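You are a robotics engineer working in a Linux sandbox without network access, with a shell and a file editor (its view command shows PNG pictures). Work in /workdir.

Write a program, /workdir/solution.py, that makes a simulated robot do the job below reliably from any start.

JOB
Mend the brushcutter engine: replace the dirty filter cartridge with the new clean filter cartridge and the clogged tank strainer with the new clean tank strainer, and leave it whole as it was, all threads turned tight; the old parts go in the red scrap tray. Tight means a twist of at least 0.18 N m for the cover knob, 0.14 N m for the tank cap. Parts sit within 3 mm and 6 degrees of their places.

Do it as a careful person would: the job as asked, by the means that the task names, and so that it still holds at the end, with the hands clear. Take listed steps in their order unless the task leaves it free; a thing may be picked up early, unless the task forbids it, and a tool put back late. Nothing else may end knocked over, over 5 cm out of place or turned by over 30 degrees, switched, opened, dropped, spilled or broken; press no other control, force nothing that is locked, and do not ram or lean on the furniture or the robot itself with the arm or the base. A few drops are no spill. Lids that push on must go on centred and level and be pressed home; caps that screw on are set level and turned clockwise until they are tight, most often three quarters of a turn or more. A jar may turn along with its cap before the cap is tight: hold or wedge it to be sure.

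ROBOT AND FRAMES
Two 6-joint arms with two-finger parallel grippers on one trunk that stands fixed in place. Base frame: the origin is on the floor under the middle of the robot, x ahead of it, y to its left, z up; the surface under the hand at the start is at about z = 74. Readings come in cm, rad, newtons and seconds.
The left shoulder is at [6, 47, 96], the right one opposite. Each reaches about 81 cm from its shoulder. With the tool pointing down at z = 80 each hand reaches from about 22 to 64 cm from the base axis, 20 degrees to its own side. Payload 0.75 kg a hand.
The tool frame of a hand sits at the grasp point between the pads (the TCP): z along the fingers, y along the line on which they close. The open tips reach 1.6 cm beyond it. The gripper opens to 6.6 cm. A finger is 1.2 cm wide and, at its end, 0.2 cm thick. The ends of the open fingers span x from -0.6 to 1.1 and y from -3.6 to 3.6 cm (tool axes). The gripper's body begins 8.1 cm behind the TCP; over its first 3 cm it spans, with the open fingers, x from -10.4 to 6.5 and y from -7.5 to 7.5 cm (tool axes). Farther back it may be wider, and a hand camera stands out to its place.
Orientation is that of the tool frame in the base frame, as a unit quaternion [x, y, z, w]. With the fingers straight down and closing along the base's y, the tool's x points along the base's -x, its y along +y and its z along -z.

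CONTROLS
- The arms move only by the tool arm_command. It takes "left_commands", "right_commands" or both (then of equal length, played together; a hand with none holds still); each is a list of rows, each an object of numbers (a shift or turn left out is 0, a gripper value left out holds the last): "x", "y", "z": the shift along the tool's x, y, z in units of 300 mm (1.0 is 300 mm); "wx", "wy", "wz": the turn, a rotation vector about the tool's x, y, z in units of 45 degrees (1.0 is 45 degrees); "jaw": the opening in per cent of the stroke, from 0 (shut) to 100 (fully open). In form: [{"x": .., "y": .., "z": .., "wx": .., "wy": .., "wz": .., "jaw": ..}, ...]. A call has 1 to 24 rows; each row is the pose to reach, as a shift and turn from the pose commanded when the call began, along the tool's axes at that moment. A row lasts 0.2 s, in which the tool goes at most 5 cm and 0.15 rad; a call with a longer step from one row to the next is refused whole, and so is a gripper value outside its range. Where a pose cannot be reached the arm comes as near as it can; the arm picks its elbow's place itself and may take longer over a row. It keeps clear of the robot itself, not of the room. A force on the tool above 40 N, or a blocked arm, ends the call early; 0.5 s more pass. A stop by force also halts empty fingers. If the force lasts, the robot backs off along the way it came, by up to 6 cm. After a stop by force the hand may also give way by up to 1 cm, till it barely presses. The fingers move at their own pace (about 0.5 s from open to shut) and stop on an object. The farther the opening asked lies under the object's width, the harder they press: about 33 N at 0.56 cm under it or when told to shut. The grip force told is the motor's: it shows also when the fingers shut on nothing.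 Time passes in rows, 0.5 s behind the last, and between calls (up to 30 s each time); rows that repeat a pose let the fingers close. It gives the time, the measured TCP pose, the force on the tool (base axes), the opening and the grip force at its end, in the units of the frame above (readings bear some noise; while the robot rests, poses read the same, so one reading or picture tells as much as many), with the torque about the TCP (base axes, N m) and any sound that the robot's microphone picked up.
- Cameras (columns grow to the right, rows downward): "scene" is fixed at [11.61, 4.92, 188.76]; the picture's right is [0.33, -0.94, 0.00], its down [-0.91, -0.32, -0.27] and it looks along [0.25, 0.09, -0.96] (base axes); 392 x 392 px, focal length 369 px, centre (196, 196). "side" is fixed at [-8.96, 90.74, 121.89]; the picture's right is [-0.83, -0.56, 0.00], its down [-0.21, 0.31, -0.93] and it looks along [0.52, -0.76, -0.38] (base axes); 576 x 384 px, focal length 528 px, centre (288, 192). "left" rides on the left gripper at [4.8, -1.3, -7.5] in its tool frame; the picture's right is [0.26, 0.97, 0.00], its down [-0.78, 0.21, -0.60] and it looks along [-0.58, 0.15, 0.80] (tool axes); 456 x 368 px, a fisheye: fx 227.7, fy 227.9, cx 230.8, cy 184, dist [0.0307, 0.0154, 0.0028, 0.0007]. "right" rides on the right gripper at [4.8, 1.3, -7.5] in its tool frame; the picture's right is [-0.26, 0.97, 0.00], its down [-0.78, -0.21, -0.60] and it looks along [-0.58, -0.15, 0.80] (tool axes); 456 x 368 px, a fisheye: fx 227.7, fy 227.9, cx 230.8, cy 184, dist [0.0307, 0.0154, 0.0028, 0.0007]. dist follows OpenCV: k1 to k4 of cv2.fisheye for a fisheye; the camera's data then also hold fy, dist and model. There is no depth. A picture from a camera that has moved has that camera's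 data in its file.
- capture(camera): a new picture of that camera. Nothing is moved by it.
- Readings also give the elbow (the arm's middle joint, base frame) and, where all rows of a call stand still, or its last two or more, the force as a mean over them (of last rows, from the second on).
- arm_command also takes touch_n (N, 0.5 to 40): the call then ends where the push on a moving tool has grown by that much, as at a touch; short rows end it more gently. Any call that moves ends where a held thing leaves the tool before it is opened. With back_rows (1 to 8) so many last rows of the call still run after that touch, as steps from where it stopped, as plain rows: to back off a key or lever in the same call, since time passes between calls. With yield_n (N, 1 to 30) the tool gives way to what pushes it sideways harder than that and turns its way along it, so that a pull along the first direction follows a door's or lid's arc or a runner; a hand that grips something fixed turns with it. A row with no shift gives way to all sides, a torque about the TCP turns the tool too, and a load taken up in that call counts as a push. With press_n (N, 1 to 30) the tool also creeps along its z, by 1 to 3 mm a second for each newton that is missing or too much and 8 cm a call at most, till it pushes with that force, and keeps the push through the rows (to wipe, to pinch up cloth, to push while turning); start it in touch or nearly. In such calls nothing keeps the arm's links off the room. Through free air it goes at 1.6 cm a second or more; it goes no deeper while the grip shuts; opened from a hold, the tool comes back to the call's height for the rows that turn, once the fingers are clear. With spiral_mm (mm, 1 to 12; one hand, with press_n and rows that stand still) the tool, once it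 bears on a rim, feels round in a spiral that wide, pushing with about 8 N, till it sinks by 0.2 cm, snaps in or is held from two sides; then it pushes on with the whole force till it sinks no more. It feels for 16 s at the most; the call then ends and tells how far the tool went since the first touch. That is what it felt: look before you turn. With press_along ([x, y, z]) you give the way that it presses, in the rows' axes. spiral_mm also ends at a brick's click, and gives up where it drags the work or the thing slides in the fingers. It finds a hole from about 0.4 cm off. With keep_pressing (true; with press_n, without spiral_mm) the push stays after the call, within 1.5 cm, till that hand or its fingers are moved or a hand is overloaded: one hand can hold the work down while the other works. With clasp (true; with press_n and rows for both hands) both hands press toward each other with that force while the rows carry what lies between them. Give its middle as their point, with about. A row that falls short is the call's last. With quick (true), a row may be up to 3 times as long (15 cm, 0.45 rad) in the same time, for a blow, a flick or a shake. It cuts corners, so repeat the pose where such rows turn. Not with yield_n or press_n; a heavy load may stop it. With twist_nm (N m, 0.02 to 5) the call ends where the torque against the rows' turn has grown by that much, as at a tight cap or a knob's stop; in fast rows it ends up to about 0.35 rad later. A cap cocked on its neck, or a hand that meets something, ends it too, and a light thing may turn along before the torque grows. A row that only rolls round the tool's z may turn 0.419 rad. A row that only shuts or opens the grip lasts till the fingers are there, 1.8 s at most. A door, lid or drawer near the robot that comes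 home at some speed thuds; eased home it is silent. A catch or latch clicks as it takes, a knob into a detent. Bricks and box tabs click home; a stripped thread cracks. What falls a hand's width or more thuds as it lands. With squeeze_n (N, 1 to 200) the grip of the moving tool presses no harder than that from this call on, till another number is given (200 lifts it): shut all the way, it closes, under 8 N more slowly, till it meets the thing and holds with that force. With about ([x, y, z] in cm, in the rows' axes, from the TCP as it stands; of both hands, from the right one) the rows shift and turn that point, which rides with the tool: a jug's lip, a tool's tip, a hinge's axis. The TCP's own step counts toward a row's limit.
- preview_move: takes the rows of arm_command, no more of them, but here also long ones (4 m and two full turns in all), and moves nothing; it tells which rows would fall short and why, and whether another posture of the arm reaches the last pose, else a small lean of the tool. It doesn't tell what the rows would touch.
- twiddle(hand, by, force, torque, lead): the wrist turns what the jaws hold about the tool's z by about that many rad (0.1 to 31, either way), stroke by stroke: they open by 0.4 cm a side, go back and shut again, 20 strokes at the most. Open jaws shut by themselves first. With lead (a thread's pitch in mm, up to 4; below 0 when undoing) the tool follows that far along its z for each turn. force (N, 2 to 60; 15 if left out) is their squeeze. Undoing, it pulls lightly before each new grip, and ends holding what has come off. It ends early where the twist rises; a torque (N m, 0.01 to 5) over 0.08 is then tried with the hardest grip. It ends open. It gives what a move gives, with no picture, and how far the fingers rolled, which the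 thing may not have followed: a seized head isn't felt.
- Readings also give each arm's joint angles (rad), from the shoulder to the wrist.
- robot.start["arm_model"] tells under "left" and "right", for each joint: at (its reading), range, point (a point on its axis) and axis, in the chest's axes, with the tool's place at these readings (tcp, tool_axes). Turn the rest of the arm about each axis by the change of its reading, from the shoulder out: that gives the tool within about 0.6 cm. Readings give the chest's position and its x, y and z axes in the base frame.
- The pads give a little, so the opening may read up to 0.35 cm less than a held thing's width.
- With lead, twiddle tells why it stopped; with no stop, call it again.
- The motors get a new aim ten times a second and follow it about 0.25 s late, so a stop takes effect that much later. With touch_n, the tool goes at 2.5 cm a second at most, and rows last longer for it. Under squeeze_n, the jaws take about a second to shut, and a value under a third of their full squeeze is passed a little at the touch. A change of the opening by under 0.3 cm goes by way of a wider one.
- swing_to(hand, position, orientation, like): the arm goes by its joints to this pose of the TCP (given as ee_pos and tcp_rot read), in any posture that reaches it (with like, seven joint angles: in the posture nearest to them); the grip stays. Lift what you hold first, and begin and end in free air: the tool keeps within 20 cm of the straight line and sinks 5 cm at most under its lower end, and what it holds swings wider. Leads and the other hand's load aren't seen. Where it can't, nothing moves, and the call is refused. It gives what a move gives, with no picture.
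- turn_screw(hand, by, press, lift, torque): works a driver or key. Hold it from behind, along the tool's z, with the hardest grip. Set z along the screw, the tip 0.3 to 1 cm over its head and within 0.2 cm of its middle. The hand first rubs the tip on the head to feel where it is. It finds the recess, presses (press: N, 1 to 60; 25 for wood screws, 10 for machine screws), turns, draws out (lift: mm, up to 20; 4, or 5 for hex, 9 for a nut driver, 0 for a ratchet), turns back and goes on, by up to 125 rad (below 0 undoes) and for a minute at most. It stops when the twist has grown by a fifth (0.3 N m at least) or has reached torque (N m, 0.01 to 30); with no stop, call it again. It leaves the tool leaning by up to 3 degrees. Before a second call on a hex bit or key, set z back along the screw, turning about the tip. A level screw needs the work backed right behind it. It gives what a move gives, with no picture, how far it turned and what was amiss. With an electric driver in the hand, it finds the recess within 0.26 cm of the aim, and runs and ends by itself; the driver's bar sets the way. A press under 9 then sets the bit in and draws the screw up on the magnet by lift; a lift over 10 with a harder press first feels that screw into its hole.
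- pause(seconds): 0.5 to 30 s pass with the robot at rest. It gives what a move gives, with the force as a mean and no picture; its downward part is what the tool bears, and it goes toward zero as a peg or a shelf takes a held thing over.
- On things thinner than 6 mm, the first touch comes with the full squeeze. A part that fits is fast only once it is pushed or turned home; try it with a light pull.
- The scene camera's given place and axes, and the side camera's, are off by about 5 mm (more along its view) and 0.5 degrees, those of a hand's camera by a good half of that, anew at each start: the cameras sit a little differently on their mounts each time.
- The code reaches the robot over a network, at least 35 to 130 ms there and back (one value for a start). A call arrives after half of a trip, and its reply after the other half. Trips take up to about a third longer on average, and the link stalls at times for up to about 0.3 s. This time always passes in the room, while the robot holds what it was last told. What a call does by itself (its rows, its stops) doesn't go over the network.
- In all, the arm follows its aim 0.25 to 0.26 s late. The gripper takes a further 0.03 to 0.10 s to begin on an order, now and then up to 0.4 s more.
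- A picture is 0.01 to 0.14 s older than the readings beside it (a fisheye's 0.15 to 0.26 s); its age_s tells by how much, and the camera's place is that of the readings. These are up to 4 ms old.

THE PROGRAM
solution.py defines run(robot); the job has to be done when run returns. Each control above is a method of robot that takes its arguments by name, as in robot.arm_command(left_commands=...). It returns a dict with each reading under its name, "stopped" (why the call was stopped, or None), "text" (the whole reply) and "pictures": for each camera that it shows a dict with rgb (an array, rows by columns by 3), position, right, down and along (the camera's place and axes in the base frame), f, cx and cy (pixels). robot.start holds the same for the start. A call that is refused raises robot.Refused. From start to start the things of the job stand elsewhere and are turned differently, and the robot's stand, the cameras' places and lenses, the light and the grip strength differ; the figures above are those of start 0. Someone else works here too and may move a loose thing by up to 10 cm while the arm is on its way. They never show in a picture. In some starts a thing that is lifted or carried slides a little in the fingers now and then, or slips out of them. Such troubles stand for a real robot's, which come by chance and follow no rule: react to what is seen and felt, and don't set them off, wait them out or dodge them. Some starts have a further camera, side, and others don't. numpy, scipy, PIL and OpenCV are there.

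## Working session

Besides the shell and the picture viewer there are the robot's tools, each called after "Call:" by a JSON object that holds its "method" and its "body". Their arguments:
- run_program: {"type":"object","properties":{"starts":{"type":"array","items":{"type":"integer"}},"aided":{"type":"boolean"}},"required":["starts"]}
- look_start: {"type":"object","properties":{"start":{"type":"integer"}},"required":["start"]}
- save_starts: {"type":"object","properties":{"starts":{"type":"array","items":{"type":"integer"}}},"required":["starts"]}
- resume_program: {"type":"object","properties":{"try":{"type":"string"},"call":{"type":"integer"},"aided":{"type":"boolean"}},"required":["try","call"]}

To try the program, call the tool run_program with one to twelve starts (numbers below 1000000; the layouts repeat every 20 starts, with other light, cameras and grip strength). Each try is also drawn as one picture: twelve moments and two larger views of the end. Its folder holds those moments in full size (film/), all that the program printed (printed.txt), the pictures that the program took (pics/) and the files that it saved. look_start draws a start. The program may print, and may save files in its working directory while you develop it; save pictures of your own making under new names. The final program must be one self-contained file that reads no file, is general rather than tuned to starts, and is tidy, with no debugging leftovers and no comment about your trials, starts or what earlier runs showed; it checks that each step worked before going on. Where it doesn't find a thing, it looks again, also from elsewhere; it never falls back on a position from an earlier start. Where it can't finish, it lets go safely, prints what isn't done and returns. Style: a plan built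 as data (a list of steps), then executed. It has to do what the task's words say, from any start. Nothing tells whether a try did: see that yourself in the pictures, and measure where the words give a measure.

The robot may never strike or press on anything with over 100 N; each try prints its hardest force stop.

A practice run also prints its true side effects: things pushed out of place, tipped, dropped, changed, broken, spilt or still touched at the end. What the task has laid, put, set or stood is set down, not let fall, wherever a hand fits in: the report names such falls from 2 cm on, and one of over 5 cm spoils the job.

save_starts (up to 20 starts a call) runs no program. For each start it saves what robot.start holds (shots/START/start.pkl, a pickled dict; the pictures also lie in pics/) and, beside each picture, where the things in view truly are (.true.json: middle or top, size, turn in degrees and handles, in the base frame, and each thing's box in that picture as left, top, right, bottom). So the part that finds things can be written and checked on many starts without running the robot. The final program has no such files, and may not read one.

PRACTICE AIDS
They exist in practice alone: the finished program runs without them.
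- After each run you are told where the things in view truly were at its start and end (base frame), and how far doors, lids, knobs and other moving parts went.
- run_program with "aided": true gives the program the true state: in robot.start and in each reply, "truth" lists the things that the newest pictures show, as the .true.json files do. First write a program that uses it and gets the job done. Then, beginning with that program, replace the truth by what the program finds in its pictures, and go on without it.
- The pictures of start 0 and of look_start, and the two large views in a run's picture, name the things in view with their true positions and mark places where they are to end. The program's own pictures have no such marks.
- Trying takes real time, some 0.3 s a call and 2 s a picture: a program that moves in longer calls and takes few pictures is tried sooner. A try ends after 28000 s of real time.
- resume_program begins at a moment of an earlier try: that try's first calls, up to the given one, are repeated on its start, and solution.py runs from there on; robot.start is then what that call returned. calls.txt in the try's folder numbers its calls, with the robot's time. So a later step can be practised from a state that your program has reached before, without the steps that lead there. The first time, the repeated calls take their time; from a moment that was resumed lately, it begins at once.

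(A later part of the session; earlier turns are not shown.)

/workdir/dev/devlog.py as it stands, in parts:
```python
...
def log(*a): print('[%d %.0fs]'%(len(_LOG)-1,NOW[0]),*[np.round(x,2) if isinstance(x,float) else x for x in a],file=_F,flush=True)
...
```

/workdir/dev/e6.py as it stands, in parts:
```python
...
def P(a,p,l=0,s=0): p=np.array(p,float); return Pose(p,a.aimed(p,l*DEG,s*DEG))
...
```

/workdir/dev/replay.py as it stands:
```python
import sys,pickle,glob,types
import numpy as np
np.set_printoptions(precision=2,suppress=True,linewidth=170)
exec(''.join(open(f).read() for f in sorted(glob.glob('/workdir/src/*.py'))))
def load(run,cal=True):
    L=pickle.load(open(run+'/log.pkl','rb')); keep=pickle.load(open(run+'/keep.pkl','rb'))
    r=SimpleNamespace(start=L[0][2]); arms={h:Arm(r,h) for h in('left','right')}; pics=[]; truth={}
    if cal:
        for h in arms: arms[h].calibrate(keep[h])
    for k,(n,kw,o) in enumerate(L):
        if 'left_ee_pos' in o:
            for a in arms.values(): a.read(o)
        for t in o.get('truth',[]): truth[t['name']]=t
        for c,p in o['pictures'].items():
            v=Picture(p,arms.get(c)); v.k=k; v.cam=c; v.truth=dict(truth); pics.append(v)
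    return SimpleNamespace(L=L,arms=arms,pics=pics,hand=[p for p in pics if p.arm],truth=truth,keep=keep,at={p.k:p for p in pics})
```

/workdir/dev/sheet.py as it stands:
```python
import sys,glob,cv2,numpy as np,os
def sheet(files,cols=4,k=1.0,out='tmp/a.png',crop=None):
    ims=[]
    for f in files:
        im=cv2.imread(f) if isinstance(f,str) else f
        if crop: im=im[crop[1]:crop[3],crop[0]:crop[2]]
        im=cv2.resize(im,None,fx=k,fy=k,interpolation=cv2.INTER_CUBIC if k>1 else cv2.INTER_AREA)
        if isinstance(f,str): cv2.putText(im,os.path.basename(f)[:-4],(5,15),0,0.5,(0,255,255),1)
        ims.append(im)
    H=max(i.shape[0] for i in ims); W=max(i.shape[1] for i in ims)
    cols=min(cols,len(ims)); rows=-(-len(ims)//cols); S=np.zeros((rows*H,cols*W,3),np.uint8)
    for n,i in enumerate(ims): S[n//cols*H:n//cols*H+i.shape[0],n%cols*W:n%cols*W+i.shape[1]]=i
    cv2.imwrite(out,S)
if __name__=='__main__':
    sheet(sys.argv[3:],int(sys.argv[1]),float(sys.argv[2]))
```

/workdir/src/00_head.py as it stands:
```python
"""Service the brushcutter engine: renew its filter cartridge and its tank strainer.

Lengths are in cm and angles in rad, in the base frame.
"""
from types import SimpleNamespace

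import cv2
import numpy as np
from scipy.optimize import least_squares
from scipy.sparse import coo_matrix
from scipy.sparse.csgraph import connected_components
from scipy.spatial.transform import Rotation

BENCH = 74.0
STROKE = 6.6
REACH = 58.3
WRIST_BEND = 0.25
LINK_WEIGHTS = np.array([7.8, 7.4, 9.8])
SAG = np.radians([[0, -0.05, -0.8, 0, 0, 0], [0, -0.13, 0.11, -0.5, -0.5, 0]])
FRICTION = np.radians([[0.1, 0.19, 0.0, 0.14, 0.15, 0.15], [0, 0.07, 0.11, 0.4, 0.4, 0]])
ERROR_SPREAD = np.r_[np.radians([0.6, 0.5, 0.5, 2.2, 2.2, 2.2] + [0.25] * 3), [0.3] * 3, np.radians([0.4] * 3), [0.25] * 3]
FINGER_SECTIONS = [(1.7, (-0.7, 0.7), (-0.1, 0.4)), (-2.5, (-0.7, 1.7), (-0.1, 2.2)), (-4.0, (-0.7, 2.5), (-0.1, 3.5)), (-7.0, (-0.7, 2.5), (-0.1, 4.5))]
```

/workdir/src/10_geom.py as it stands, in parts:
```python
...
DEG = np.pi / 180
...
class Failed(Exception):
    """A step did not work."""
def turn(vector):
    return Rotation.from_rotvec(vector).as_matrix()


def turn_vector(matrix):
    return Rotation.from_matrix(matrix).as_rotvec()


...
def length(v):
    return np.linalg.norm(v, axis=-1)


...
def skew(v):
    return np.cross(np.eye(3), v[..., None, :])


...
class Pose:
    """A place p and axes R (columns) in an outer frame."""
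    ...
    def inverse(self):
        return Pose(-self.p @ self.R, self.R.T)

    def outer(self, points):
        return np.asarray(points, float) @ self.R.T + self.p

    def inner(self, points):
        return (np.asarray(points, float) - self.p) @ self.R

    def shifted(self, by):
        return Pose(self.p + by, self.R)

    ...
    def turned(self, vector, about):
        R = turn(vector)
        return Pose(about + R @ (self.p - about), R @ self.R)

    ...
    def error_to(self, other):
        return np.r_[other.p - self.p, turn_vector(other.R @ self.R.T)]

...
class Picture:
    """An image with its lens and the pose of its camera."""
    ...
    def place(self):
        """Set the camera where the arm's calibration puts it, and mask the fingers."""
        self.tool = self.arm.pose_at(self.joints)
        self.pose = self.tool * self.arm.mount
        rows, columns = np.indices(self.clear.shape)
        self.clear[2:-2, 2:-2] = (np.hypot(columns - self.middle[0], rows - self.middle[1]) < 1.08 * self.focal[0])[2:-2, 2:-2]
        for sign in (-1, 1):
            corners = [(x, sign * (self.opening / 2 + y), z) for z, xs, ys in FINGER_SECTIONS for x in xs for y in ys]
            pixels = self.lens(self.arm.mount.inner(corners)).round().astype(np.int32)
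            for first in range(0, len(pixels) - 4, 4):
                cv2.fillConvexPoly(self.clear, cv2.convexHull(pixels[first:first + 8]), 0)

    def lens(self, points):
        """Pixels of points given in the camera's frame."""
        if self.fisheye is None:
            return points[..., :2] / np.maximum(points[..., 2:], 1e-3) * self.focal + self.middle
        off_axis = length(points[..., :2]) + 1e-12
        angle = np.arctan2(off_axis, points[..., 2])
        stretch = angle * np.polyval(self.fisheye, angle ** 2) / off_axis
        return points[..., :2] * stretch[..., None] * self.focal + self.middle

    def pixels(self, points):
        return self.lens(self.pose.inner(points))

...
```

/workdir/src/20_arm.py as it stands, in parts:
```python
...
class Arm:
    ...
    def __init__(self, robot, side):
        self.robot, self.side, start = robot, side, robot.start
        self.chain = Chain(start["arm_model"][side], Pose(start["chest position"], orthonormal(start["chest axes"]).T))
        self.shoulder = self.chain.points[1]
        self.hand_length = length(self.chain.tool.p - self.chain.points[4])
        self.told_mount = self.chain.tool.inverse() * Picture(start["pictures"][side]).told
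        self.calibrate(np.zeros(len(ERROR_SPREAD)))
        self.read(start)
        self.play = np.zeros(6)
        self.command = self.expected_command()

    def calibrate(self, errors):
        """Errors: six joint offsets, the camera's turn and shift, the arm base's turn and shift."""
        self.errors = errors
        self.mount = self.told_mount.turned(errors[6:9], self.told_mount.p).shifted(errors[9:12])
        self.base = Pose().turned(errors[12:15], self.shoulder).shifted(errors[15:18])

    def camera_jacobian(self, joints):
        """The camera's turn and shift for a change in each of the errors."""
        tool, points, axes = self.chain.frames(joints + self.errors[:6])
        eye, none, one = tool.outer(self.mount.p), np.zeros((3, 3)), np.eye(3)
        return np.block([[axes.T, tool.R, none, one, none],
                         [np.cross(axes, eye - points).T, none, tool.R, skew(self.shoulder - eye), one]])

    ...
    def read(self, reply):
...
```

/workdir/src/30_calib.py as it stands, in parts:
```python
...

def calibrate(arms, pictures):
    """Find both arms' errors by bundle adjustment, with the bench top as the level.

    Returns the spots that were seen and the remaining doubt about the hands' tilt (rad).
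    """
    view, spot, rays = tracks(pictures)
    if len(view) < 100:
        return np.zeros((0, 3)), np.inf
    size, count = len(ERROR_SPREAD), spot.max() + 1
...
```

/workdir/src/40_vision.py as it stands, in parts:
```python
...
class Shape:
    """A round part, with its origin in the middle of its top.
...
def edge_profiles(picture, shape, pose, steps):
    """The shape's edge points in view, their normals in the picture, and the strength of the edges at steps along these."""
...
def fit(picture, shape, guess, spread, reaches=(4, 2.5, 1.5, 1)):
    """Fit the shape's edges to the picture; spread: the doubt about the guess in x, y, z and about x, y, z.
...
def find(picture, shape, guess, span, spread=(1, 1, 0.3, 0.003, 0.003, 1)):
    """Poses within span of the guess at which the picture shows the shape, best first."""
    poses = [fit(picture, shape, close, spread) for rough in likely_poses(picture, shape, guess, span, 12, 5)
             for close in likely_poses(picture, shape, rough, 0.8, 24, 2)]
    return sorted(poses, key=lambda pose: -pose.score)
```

View /workdir/tmp/a.png

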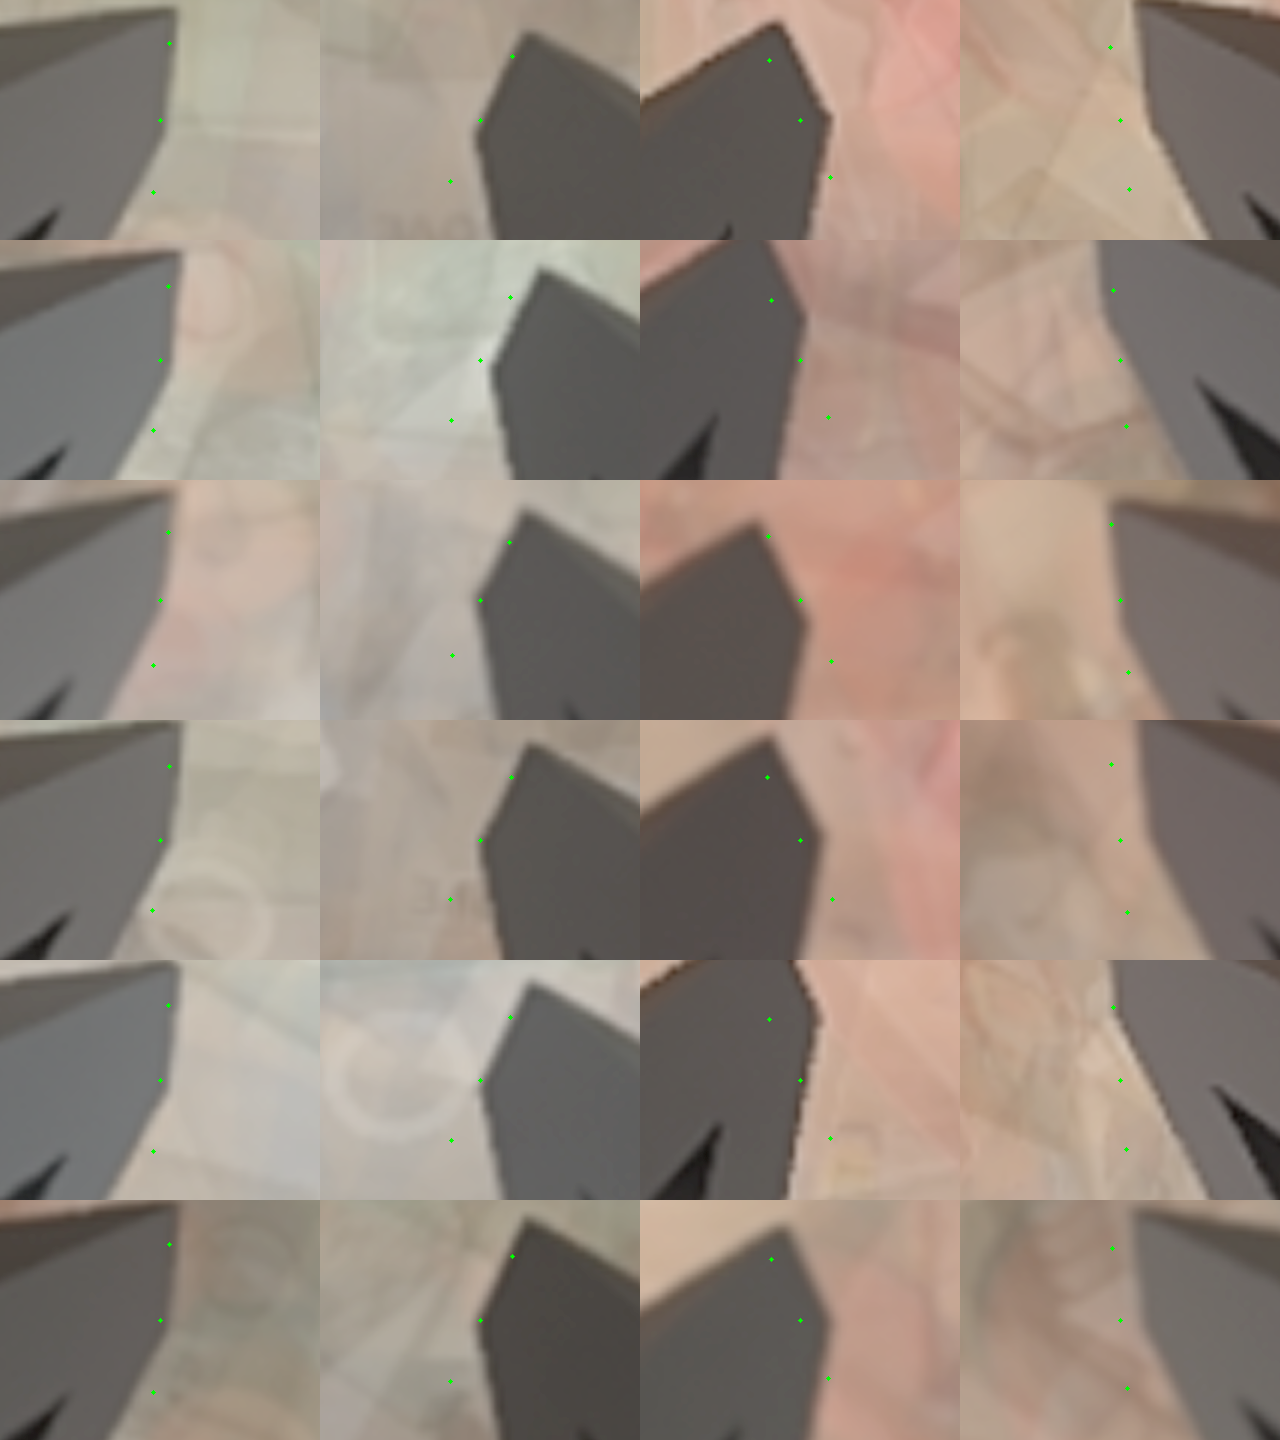

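```bash
cd /workdir && cat > tmp/u.py <<'E'
import sys,time; sys.path.insert(0,'dev')
from replay import *
from sheet import sheet
D=[]
for run in sorted(glob.glob('runs/00[67]_*')):
  r=load(run)
  for h,a in r.arms.items():
    ps=[p for p in r.hand if p.cam==h and p.k<=r.keep['nsurvey']]; p=ps[1]; p.colour=np.mean([p.colour for p in ps[1:]],0); D.append([run,h,p,a.mount,a.told_mount])
pickle.dump([(d[0],d[1],d[2].colour,d[2].focal,d[2].middle,d[2].fisheye,(d[3].p,d[3].R),(d[4].p,d[4].R)) for d in D],open('tmp/fing.pkl','wb'))
d=D[0]; im=cv2.resize((255*(d[2].colour[...,::-1]/255)**0.55).astype(np.uint8),None,fx=3,fy=3,interpolation=cv2.INTER_CUBIC)
m=cv2.resize(d[2].clear,None,fx=3,fy=3,interpolation=0).astype(np.uint8); cs,_=cv2.findContours(m,cv2.RETR_LIST,cv2.CHAIN_APPROX_SIMPLE); cv2.drawContours(im,cs,-1,(0,255,0),1)
cv2.imwrite('tmp/a.png',im); print(d[:2],d[4].p,[ (x[2].focal,x[2].middle) for x in D[:6]])
E
python tmp/u.py
```

```text
['runs/006_start0', 'left'] [ 4.8  -1.25 -7.41] [(array([227.7, 227.9]), array([230.3, 183.5])), (array([227.7, 227.9]), array([230.3, 183.5])), (array([227.7, 227.9]), array([230.3, 183.5])), (array([227.7, 227.9]), array([230.3, 183.5])), (array([227.7, 227.9]), array([230.3, 183.5])), (array([227.7, 227.9]), array([230.3, 183.5]))]
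```

View /workdir/tmp/a.png

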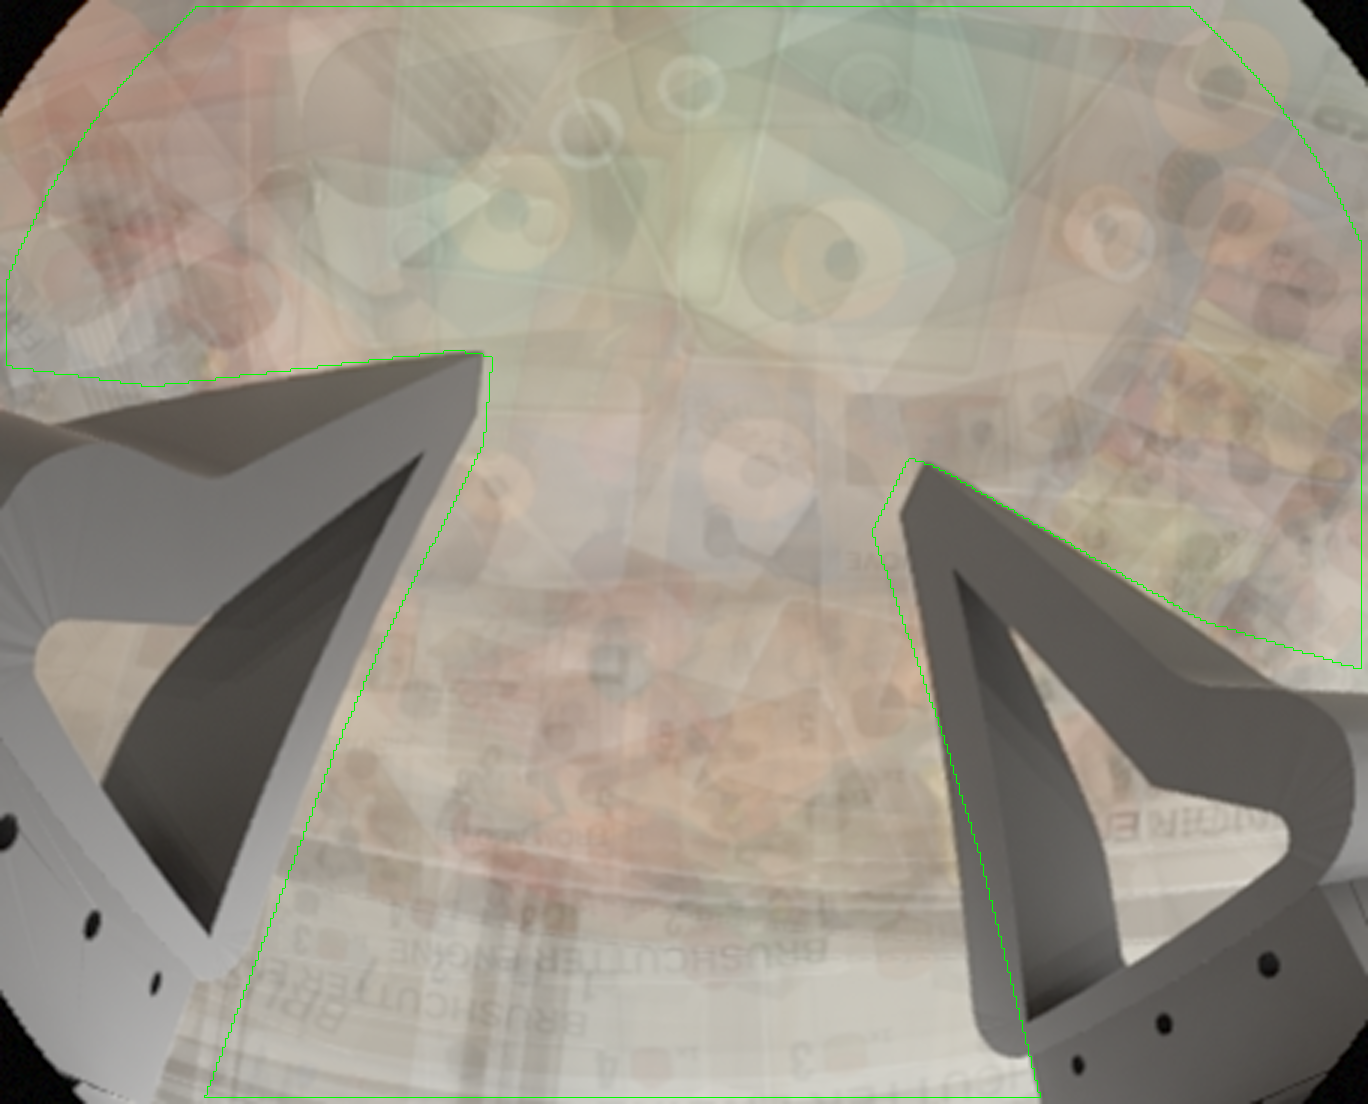

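```bash
cd /workdir && cat > tmp/u.py <<'E'
import sys,time; sys.path.insert(0,'dev')
from replay import *
r=load('runs/006_start0'); a=r.arms['left']; p=[p for p in r.hand if p.cam=='left'][1]
Lp=(np.array([(483,352),(477,412),(423,453),(209,936),(222,476),(235,965),(55,425),(93,924),(156,983),(100,445)])+0.5)/3-0.5
Rp=(np.array([(924,463),(901,514),(955,570),(1028,1020),(1197,683),(978,1025),(1283,687),(1164,1024),(1078,1065),(1300,698)])+0.5)/3-0.5
for u,v in zip(Lp,Rp):
    q=least_squares(lambda x:np.r_[p.lens(a.mount.inner(x*(1,-1,1)))-u,p.lens(a.mount.inner(x))-v],[0,3.3,0])
    o=[least_squares(lambda x:p.lens(a.mount.inner([x[0],sg*3.3,x[1]]))-w,[0,0]).x for sg,w in((-1,u),(1,v))]
    print(q.x,q.fun,*o)
E
python tmp/u.py
```

```text
[0.94 3.21 1.28] [-0.12  0.62  0.19 -0.66] [0.8  1.68] [0.84 1.43]
[0.1  3.17 1.13] [-0.14  0.69  0.19 -0.75] [-0.19  1.74] [-0.07  1.37]
[ 0.35  3.39 -0.54] [ 0.01 -0.04 -0.01  0.04] [ 0.52 -0.82] [ 0.43 -0.66]
[-1.49  3.89 -5.66] [ 0.01 -0.03  0.    0.04] [-0.12 -6.02] [-0.8  -5.84]
[ 2.21  3.53 -4.22] [-0.24  1.08  0.28 -1.48] [ 2.46 -4.52] [ 2.29 -4.39]
[-2.45  3.95 -5.53] [ 0.83 -2.65  0.32  3.29] [-0.76 -6.01] [-1.57 -5.64]
[ 2.19  5.08 -4.05] [-0.15  0.7   0.2  -0.98] [ 3.31 -5.54] [ 2.84 -4.96]
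[ 0.14  3.97 -6.29] [-0.19  0.47 -0.14 -0.67] [ 1.24 -6.52] [ 0.7  -6.42]
[-1.    3.95 -6.29] [-0.12  0.33 -0.08 -0.44] [ 0.35 -6.52] [-0.32 -6.42]
[ 2.72  3.83 -4.84] [-0.18  0.78  0.22 -1.17] [ 3.11 -5.34] [ 2.89 -5.11]
```

```bash
cd /workdir && cat > tmp/u.py <<'E'
import sys,time,copy; sys.path.insert(0,'dev')
from replay import *
D=pickle.load(open('tmp/fing.pkl','rb')); P=[]
for run,h,col,f,m,fe,ba,told in D:
    p=Picture.__new__(Picture); p.colour,p.focal,p.middle,p.fisheye=col,f,m,fe; p.clear=np.zeros(col.shape[:2],np.float32); p.clear[5:-5,5:-5]=1; p.pose=Pose(*told); p.ba=Pose(*ba); p.h=h; p.run=run; P.append(p)
def outline(V):
    pts=[];nx=[]
    for sg in(-1,1):
        W=V*(1,sg,1)
        for a,b in zip(W,W[1:]):
            s=np.linspace(0.12,0.88,16)[:,None]; pts.append(a+s*(b-a)); nx.append(a+(s+0.01)*(b-a))
    return SimpleNamespace(points=np.vstack(pts),next_points=np.vstack(nx),visible=lambda e:True)
A,B=np.array([0.94,3.21,1.28]),np.array([0.1,3.17,1.13])
V=np.array([A+0.6*(np.array([2.19,5.08,-4.05])-A),A,B,B+0.6*(np.array([-2.45,3.95,-5.53])-B)]); V0=V.copy()
sp=[1.0]*3+[0.8*DEG]*3
for it in range(6):
    sh=outline(V); F=[fit(p,sh,Pose(),sp,(16,10,6,3,1.5,1)) for p in P]; E=[]
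    for p,f in zip(P,F):
        st=np.arange(-3,3.01,0.25); pts,ac,s=edge_profiles(p,sh,f,st); assert len(pts)==96; E.append((p.pixels(f.outer(pts))+ac*st[s.argmax(1)][:,None],ac,s.max(1)>0))
    G=[p.pose*p.ba.inverse() for p in P]; W=np.array([1/0.08 if p.h=='left' else 1/0.2 for p in P])
    def res(x):
        V=x[:12].reshape(4,3); pts=outline(V).points; out=[(V-V0).ravel()*1.0]
        for p,(u,ac,ok),c,g,w in zip(P,E,x[12:].reshape(-1,6),G,W):
            out+=[((p.pixels(Pose(c[:3],turn(c[3:])).outer(pts))-u)*ac).sum(1)*ok/0.3,(c[:3]-g.p)*w,(c[3:]-turn_vector(g.R))/(0.25*DEG)]
        return np.concatenate(out)
    q=least_squares(res,np.r_[V.ravel(),np.ravel([Pose().error_to(f) for f in F])],loss='soft_l1',max_nfev=8); V=q.x[:12].reshape(4,3); print(q.cost,V.ravel())
    if it==2:break
for p,f,g in zip(P,F,G): print(p.run,p.h,f.p,turn_vector(f.R)/DEG,round(f.score,2),f.p-g.p)
print(np.mean([f.p for f in F],0),np.std([f.p for f in F],0))
E
python tmp/u.py
```

```text
243.0636927746656 [ 1.67  4.44 -1.85  1.    3.2   1.26  0.04  3.18  1.19 -1.35  3.54 -2.94]
239.70727779479864 [ 1.52  4.15 -0.89  1.03  3.22  1.44  0.06  3.19  1.37 -1.47  3.59 -3.18]
230.970331905004 [ 1.58  4.21 -1.14  1.02  3.22  1.45  0.06  3.19  1.37 -1.44  3.58 -3.09]
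runs/006_start0 left [ 0.16  0.04 -0.29] [-0.11 -0.1   0.27] 1.0 [-0.05 -0.   -0.11]
runs/006_start0 right [-0.11  0.03 -0.01] [ 0.3   0.03 -0.35] 1.0 [0.02 0.21 0.28]
runs/006_start12 left [ 0.22 -0.06 -0.14] [ 0.13  0.16 -0.01] 1.0 [-0.03 -0.    0.08]
runs/006_start12 right [-0.33  0.34  0.26] [-0.28  0.01 -0.08] 1.0 [-0.07  0.23  0.05]
runs/006_start17 left [-0.25 -0.31  0.15] [-0.2   0.    0.38] 1.0 [-0.06  0.07 -0.1 ]
runs/006_start17 right [-0.15  0.1   0.42] [ 0.15  0.01 -0.12] 1.0 [ 0.1   0.22 -0.01]
runs/006_start3 left [0.16 0.04 0.02] [-0.14  0.17  0.34] 1.0 [0.   0.01 0.05]
runs/006_start3 right [ 0.15  0.1  -0.6 ] [ 0.12  0.09 -0.29] 1.0 [ 0.06  0.25 -0.02]
runs/006_start4 left [ 0.19 -0.07 -0.06] [ 0.03  0.09 -0.14] 1.0 [ 0.07  0.09 -0.2 ]
runs/006_start4 right [0.04 0.05 0.56] [ 0.14  0.21 -0.36] 1.0 [0.17 0.04 0.03]
runs/006_start7 left [ 0.15 -0.13 -0.13] [ 0.07 -0.04  0.07] 1.0 [0.   0.01 0.02]
runs/006_start7 right [0.11 0.18 0.07] [-0.16  0.04  0.08] 1.0 [0.31 0.19 0.52]
runs/006_start8 left [-0.   -0.13 -0.33] [-0.07  0.3   0.42] 1.0 [-0.01 -0.03 -0.02]
runs/006_start8 right [-0.37  0.19 -0.06] [-0.08 -0.19 -0.13] 1.0 [-0.13  0.02  0.25]
runs/006_start9 left [-0.43  0.12  0.34] [-0.39 -0.32  0.22] 1.0 [0.04 0.08 0.  ]
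runs/006_start9 right [ 0.07 -0.14 -0.22] [ 0.12 -0.04  0.01] 1.0 [-0.17 -0.02  0.01]
runs/007_start0 left [ 0.16  0.04 -0.28] [-0.11 -0.12  0.27] 1.0 [-0.07 -0.01  0.02]
runs/007_start0 right [-0.11  0.03 -0.01] [ 0.28  0.04 -0.36] 1.0 [0.01 0.26 0.02]
runs/007_start4 left [ 0.19 -0.07 -0.06] [ 0.03  0.08 -0.16] 1.0 [ 0.02  0.06 -0.09]
runs/007_start4 right [0.04 0.05 0.56] [ 0.13  0.19 -0.37] 1.0 [0.25 0.05 0.38]
runs/007_start9 left [-0.43  0.12  0.34] [-0.42 -0.34  0.18] 1.0 [ 0.03 -0.03  0.01]
runs/007_start9 right [ 0.07 -0.14 -0.22] [ 0.08 -0.07 -0.02] 0.99 [-0.13  0.03 -0.04]
[-0.02  0.02  0.01] [0.21 0.14 0.29]
```

```bash
cd /workdir && python - <<'E'
h=open('src/00_head.py').read()
h=h[:h.index('ERROR_SPREAD')]+'''ERROR_SPREAD = np.r_[np.radians([0.6, 0.5, 0.5, 2.2, 2.2, 2.2] + [0.1] * 3), [0.03] * 3, np.radians([0.4] * 3), [0.25] * 3]
FINGER_OUTLINE = np.array([(1.58, 4.21, -1.14), (1.02, 3.22, 1.45), (0.06, 3.19, 1.37), (-1.44, 3.58, -3.09)])
FINGER_HULL = np.array([(1.1, 3.15, 1.55), (0, 3.1, 1.5), (1.1, 3.5, 1.55), (2.4, 5.2, -4), (2.9, 3.6, -4.8), (2.9, 6, -5),
                        (-2.6, 3.8, -5.6), (-2.6, 3.8, -7), (2, 7, -7)])


'''
open('src/00_head.py','w').write(h)
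g=open('src/10_geom.py').read()
a=g.index('        for sign in (-1, 1):'); b=g.index('    def lens(')
g=g[:a]+'''        finger = FINGER_HULL - (0, (STROKE - self.opening) / 2, 0)
        for sign in (-1, 1):
            pixels = self.lens(self.arm.mount.inner(finger * (1, sign, 1)))
            cv2.fillConvexPoly(self.clear, cv2.convexHull(pixels.round().astype(np.int32)), 0)

'''+g[b:]
open('src/10_geom.py','w').write(g)
s=open('src/20_arm.py').read()
s=s.replace('''        self.calibrate(np.zeros''','''        self.seen_mount = self.told_mount
        self.calibrate(np.zeros''')
s=s.replace('self.mount = self.told_mount.turned(errors[6:9], self.told_mount.p).shifted(errors[9:12])','self.mount = Pose(errors[9:12], turn(errors[6:9])) * self.seen_mount')
s=s.replace('[np.cross(axes, eye - points).T, none, tool.R,','[np.cross(axes, eye - points).T, skew(tool.p - eye) @ tool.R, tool.R,')
open('src/20_arm.py','w').write(s)
c=open('src/30_calib.py').read()
c=c.replace('''def calibrate(arms''','''def find_mount(arm, pictures):
    """Find where the camera sits on the hand from the open fingers, which stay sharp in the mean of its pictures."""
    edges = [pair for sign in (-1, 1) for pair in pairwise(FINGER_OUTLINE * (1, sign, 1))]
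    points, next_points = (np.vstack([a + np.outer(np.linspace(0.12, 0.88, 16) + on, b - a) for a, b in edges]) for on in (0, 0.01))
    fingers = SimpleNamespace(points=points, next_points=next_points, visible=lambda eye: True)
    mean = copy(pictures[0])
    mean.colour, mean.clear, mean.pose = np.mean([p.colour for p in pictures], 0), np.ones_like(mean.clear), arm.told_mount
    pose = fit(mean, fingers, Pose(), [1.0] * 3 + [0.8 * DEG] * 3, reaches=(16, 10, 6, 3, 1.5, 1))
    if pose.score < 0.7:
        raise Failed(f"the {arm.side} camera doesn't show its fingers")
    arm.seen_mount = pose.inverse() * arm.told_mount
    arm.calibrate(arm.errors)


def calibrate(arms''')
open('src/30_calib.py','w').write(c)
h=open('src/00_head.py').read().replace('from types import','from copy import copy\nfrom itertools import pairwise\nfrom types import'); open('src/00_head.py','w').write(h)
r=open('dev/replay.py').read().replace("for h in arms: arms[h].calibrate(keep[h])","""for h in arms:
            if h+'_mount' in keep: arms[h].seen_mount=Pose(*keep[h+'_mount'])
            arms[h].calibrate(keep[h])""")
open('dev/replay.py','w').write(r)
E
python --version
cat > dev/recal.py <<'E'
import sys,time; sys.path.insert(0,'dev')
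from replay import *
from multiprocessing import Pool
cv2.setNumThreads(1)
S={'cover knob':Shape([(1.46,0),(0.29,0),(1.55,-0.2)],0.1),'tank cap':Shape([(2.6,-0.25),(2.4,0),(2.6,-3)]),'filter cover':Shape([(3.22,-1.65),(3.62,-2.05),(1.82,0),(1.82,-1.5)])}
def job(run):
    r=load(run,False); ps=[p for p in r.hand if p.k<=r.keep['nsurvey']]; A=list(r.arms.values()); out=[run]
    for a in A: find_mount(a,[p for p in ps if p.arm is a])
    spots,d=calibrate(A,ps); out.append('%d %.2f'%(len(spots),d/DEG))
    for p in r.hand: p.place()
    for a in A:
        out.append('\n  '+np.array2string(a.errors/ERROR_SPREAD,precision=1)); r.keep[a.side]=a.errors; r.keep[a.side+'_mount']=(a.seen_mount.p,a.seen_mount.R)
    r.keep['spots']=spots; pickle.dump(r.keep,open(run+'/keep.pkl','wb'))
    if '006' in run:
      for n,sh in S.items():
        c=np.array(r.truth[n]['centre'],float); c[2]=r.truth[n]['foot_top_z'][1]
        for h in r.arms:
            F=[f[0].p-c for p in r.hand if p.cam==h and length(p.pose.p-c)<20 for f in [find(p,sh,Pose(c),2)] if f and f[0].score>0.45]
            if len(F)>1: out.append('\n   %s %s %d %s %s'%(n,h,len(F),np.mean(F,0),np.std(F,0)))
    return ' '.join(out)
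for o in Pool(2).imap(job,sys.argv[1:]): print(o)
E
OMP_NUM_THREADS=1 python dev/recal.py runs/006_* runs/007_*
python - <<'E'
import pickle,numpy as np
for run in ('007_start0','007_start4'):
  L=pickle.load(open(f'runs/{run}/log.pkl','rb'))
  M=[(k,kw,o) for k,(n,kw,o) in enumerate(L) if n=='arm_command']
  for (k,kw,o),(k2,kw2,o2) in zip(M,M[1:]):
    for h in('left','right'):
        if h+'_commands' in kw and h+'_commands' not in kw2: print(k,h,np.round(np.subtract(o2[h+'_ee_pos'],o[h+'_ee_pos']),3),np.round(np.subtract(o2[h+'_joint angles'],o[h+'_joint angles']),3))
E
```

```text
Python 3.13.15
runs/006_start0 334 0.18 
  [ 0.2 -0.7 -0.5 -0.3  0.9 -0.  -1.4  0.3  0.  -1.1 -0.2 -0.9  0.3  0.7 -0.1 -0.2  0.8 -0.7] 
  [-0.8 -0.8 -0.5  1.2  0.8  0.  -0.8  2.   0.  -0.4  5.1  4.   0.3  1.3 -0.5  0.2 -0.8  1. ] 
   cover knob right 8 [-0.5   0.36 -0.02] [0.04 0.04 0.06] 
   tank cap left 4 [-0.46  0.17 -0.03] [0.02 0.01 0.06] 
   filter cover right 6 [-0.5   0.36 -0.02] [0.05 0.06 0.06]
runs/006_start12 161 0.23 
  [ 0.6 -0.1  0.4 -1.3  1.1  1.6 -0.1  0.1 -0.1 -0.7  0.3  1.   0.1 -0.2 -0.4 -0.1  0.3 -0. ] 
  [ 0.2 -0.2 -0.1  0.3  0.4  1.  -1.6  0.3  0.1 -0.8  3.7  1.3 -0.  -0.4  0.1  0.1 -0.3  0.4] 
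   cover knob right 5 [-0.53  0.32  0.03] [0.07 0.07 0.06] 
   tank cap left 6 [-0.68  0.55 -0.01] [0.09 0.05 0.06] 
   filter cover right 6 [-0.5   0.37  0.06] [0.04 0.04 0.03]
runs/006_start17 223 0.16 
  [ 0.  -0.1  0.2  0.2 -0.1 -0.9 -0.5 -0.1  0.  -1.   1.2 -0.7  0.1 -0.1 -0.  -0.2  0.3  0.3] 
  [-0.6  0.1  0.4  0.4  0.3 -1.4 -2.5  0.7 -0.1  2.3  4.5 -0.3  0.3 -0.7 -0.4  0.1 -0.3  0.1] 
   cover knob left 2 [-0.15 -0.1  -0.09] [0.04 0.   0.05] 
   cover knob right 6 [-0.07 -0.03 -0.02] [0.04 0.07 0.1 ] 
   tank cap left 4 [-0.1  -0.03  0.  ] [0.01 0.03 0.02] 
   filter cover right 5 [-0.08 -0.02  0.06] [0.02 0.05 0.06]
runs/006_start3 226 0.23 
  [ 1.8 -0.3 -0.3 -2.  -0.3  2.1 -0.1  0.8 -0.1  0.2  0.8  0.8  1.   0.7 -1.2 -0.3 -0.7  0.6] 
  [ 0.7  0.3  0.4 -1.1  0.   0.4 -0.4  1.2  0.   1.5  3.8 -0.  -0.2 -0.5  0.5  0.3  0.7  1.2] 
   cover knob right 7 [ 0.06 -0.02  0.08] [0.05 0.04 0.09] 
   tank cap left 4 [ 0.14  0.12 -0.01] [0.05 0.03 0.01] 
   filter cover right 6 [ 0.07 -0.01  0.1 ] [0.05 0.05 0.1 ]
runs/006_start4 343 0.15 
  [ 0.4 -0.  -1.2 -0.7  0.3  0.1  0.1 -0.2 -0.   1.9  0.8 -2.6  0.7  0.9 -0.3 -0.3  0.1 -0.2] 
  [-0.5  0.1  0.6  0.9 -0.6 -2.5 -0.3  0.7 -0.1  3.3  1.3 -0.3  0.3 -0.3 -0.3  0.2 -0.1  1. ] 
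   cover knob left 2 [ 0.07  0.23 -0.23] [0.02 0.05 0.05] 
   cover knob right 6 [ 0.04  0.31 -0.02] [0.04 0.04 0.06] 
   tank cap left 4 [-0.08  0.3  -0.13] [0.09 0.08 0.07] 
   filter cover left 2 [ 0.05  0.25 -0.17] [0.04 0.06 0.03] 
   filter cover right 6 [0.02 0.3  0.05] [0.01 0.02 0.03]
runs/006_start7 395 0.18 
  [-1.3  0.3 -0.1  1.6  0.   0.3 -0.2  0.9 -0.   0.1  0.8  0.8 -0.1 -1.   0.8  0.2  1.4 -0.1] 
  [-0.4 -0.6  1.   0.7 -0.5 -0.7  1.3  1.8 -0.   4.5  3.7  6.5  0.5  1.3 -0.3 -0.2 -1.4  3. ] 
   cover knob right 7 [0.04 0.1  0.08] [0.08 0.11 0.08] 
   tank cap left 4 [ 0.09  0.12 -0.04] [0.03 0.04 0.05] 
   filter cover right 6 [0.03 0.09 0.1 ] [0.07 0.09 0.06]
runs/006_start8 167 0.24 
  [-0.3  0.4 -0.5  0.4  0.2  0.9 -0.2 -0.4 -0.  -0.4 -0.4  0.2 -0.7 -0.4  0.2  0.3  0.2 -0.4] 
  [ 1.1 -0.5 -2.5 -1.5  0.6 -0.2 -0.  -1.1 -0.  -2.7  0.7  2.8 -0.7  1.1  0.7 -0.3 -0.1 -0.4] 
   cover knob right 5 [ 0.13 -0.31 -0.01] [0.06 0.05 0.15] 
   tank cap left 6 [ 0.07 -0.08 -0.03] [0.03 0.05 0.09] 
   filter cover right 3 [ 0.13 -0.3   0.02] [0.08 0.08 0.18]
runs/006_start9 157 0.23 
  [ 1.7  0.2 -0.  -1.3 -1.  -0.5  2.1 -0.3  0.   0.5  0.5  0.   0.5 -0.4 -1.1 -0.5 -0.9  0.2] 
  [-0.3  0.6 -0.1 -0.4  0.6 -0.6  1.6 -0.6 -0.  -2.1 -0.5  0.8 -0.3 -0.9 -0.2  0.5  0.9  0.5] 
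   cover knob right 6 [ 0.17 -0.36 -0.03] [0.03 0.01 0.05] 
   tank cap left 5 [ 0.31 -0.41 -0.01] [0.08 0.05 0.03] 
   filter cover right 6 [ 0.17 -0.35  0.03] [0.03 0.03 0.06]
runs/007_start0 314 0.21 
  [ 0.1 -0.6  0.1 -0.3  0.7 -0.  -1.   0.8  0.  -1.6  0.2  0.3  0.6  0.  -0.1 -0.3  0.3 -0.5] 
  [-0.9 -0.9 -0.9  1.2  0.9  0.  -0.6  2.2  0.   0.9  6.2  0.6  0.2  1.4 -0.6  0.3 -0.3  0.2]
runs/007_start4 300 0.16 
  [ 0.5 -0.3 -0.7 -0.7  0.2  0.1 -0.1  0.5 -0.   0.8  0.9 -0.8  0.4  0.4 -0.3 -0.3  0.2 -1. ] 
  [-0.5  0.1  3.   0.9 -1.  -2.5  0.1  0.9 -0.1  2.1  2.4  3.6  1.1 -0.6 -0.3  0.3 -0.2  2.2]
runs/007_start9 168 0.22 
  [ 1.6 -0.2  0.3 -1.3 -0.9 -0.5  1.1 -0.9  0.   0.2 -0.8 -0.1  0.8 -0.4 -1.1 -0.4 -0.4 -0.1] 
  [-0.1  2.4 -0.7 -0.4  0.5 -0.5  2.3 -0.6 -0.  -2.2 -0.1  0.3  0.5 -0.9 -0.   0.4  0.4  1.8]
1 right [-0.05  0.   -0.03] [ 0.     0.     0.     0.002  0.     0.    -0.001]
16 left [-0.04  0.   -0.03] [ 0.    -0.002  0.     0.001  0.     0.     0.   ]
50 right [0.02 0.02 0.13] [ 0.     0.     0.    -0.002  0.     0.     0.   ]
1 right [-0.07  0.05 -0.04] [0.002 0.    0.    0.002 0.    0.002 0.004]
16 left [-0.05  0.   -0.03] [0. 0. 0. 0. 0. 0. 0.]
30 right [-0.11  0.02 -0.09] [ 0.    -0.002  0.     0.003  0.     0.002  0.   ]
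```

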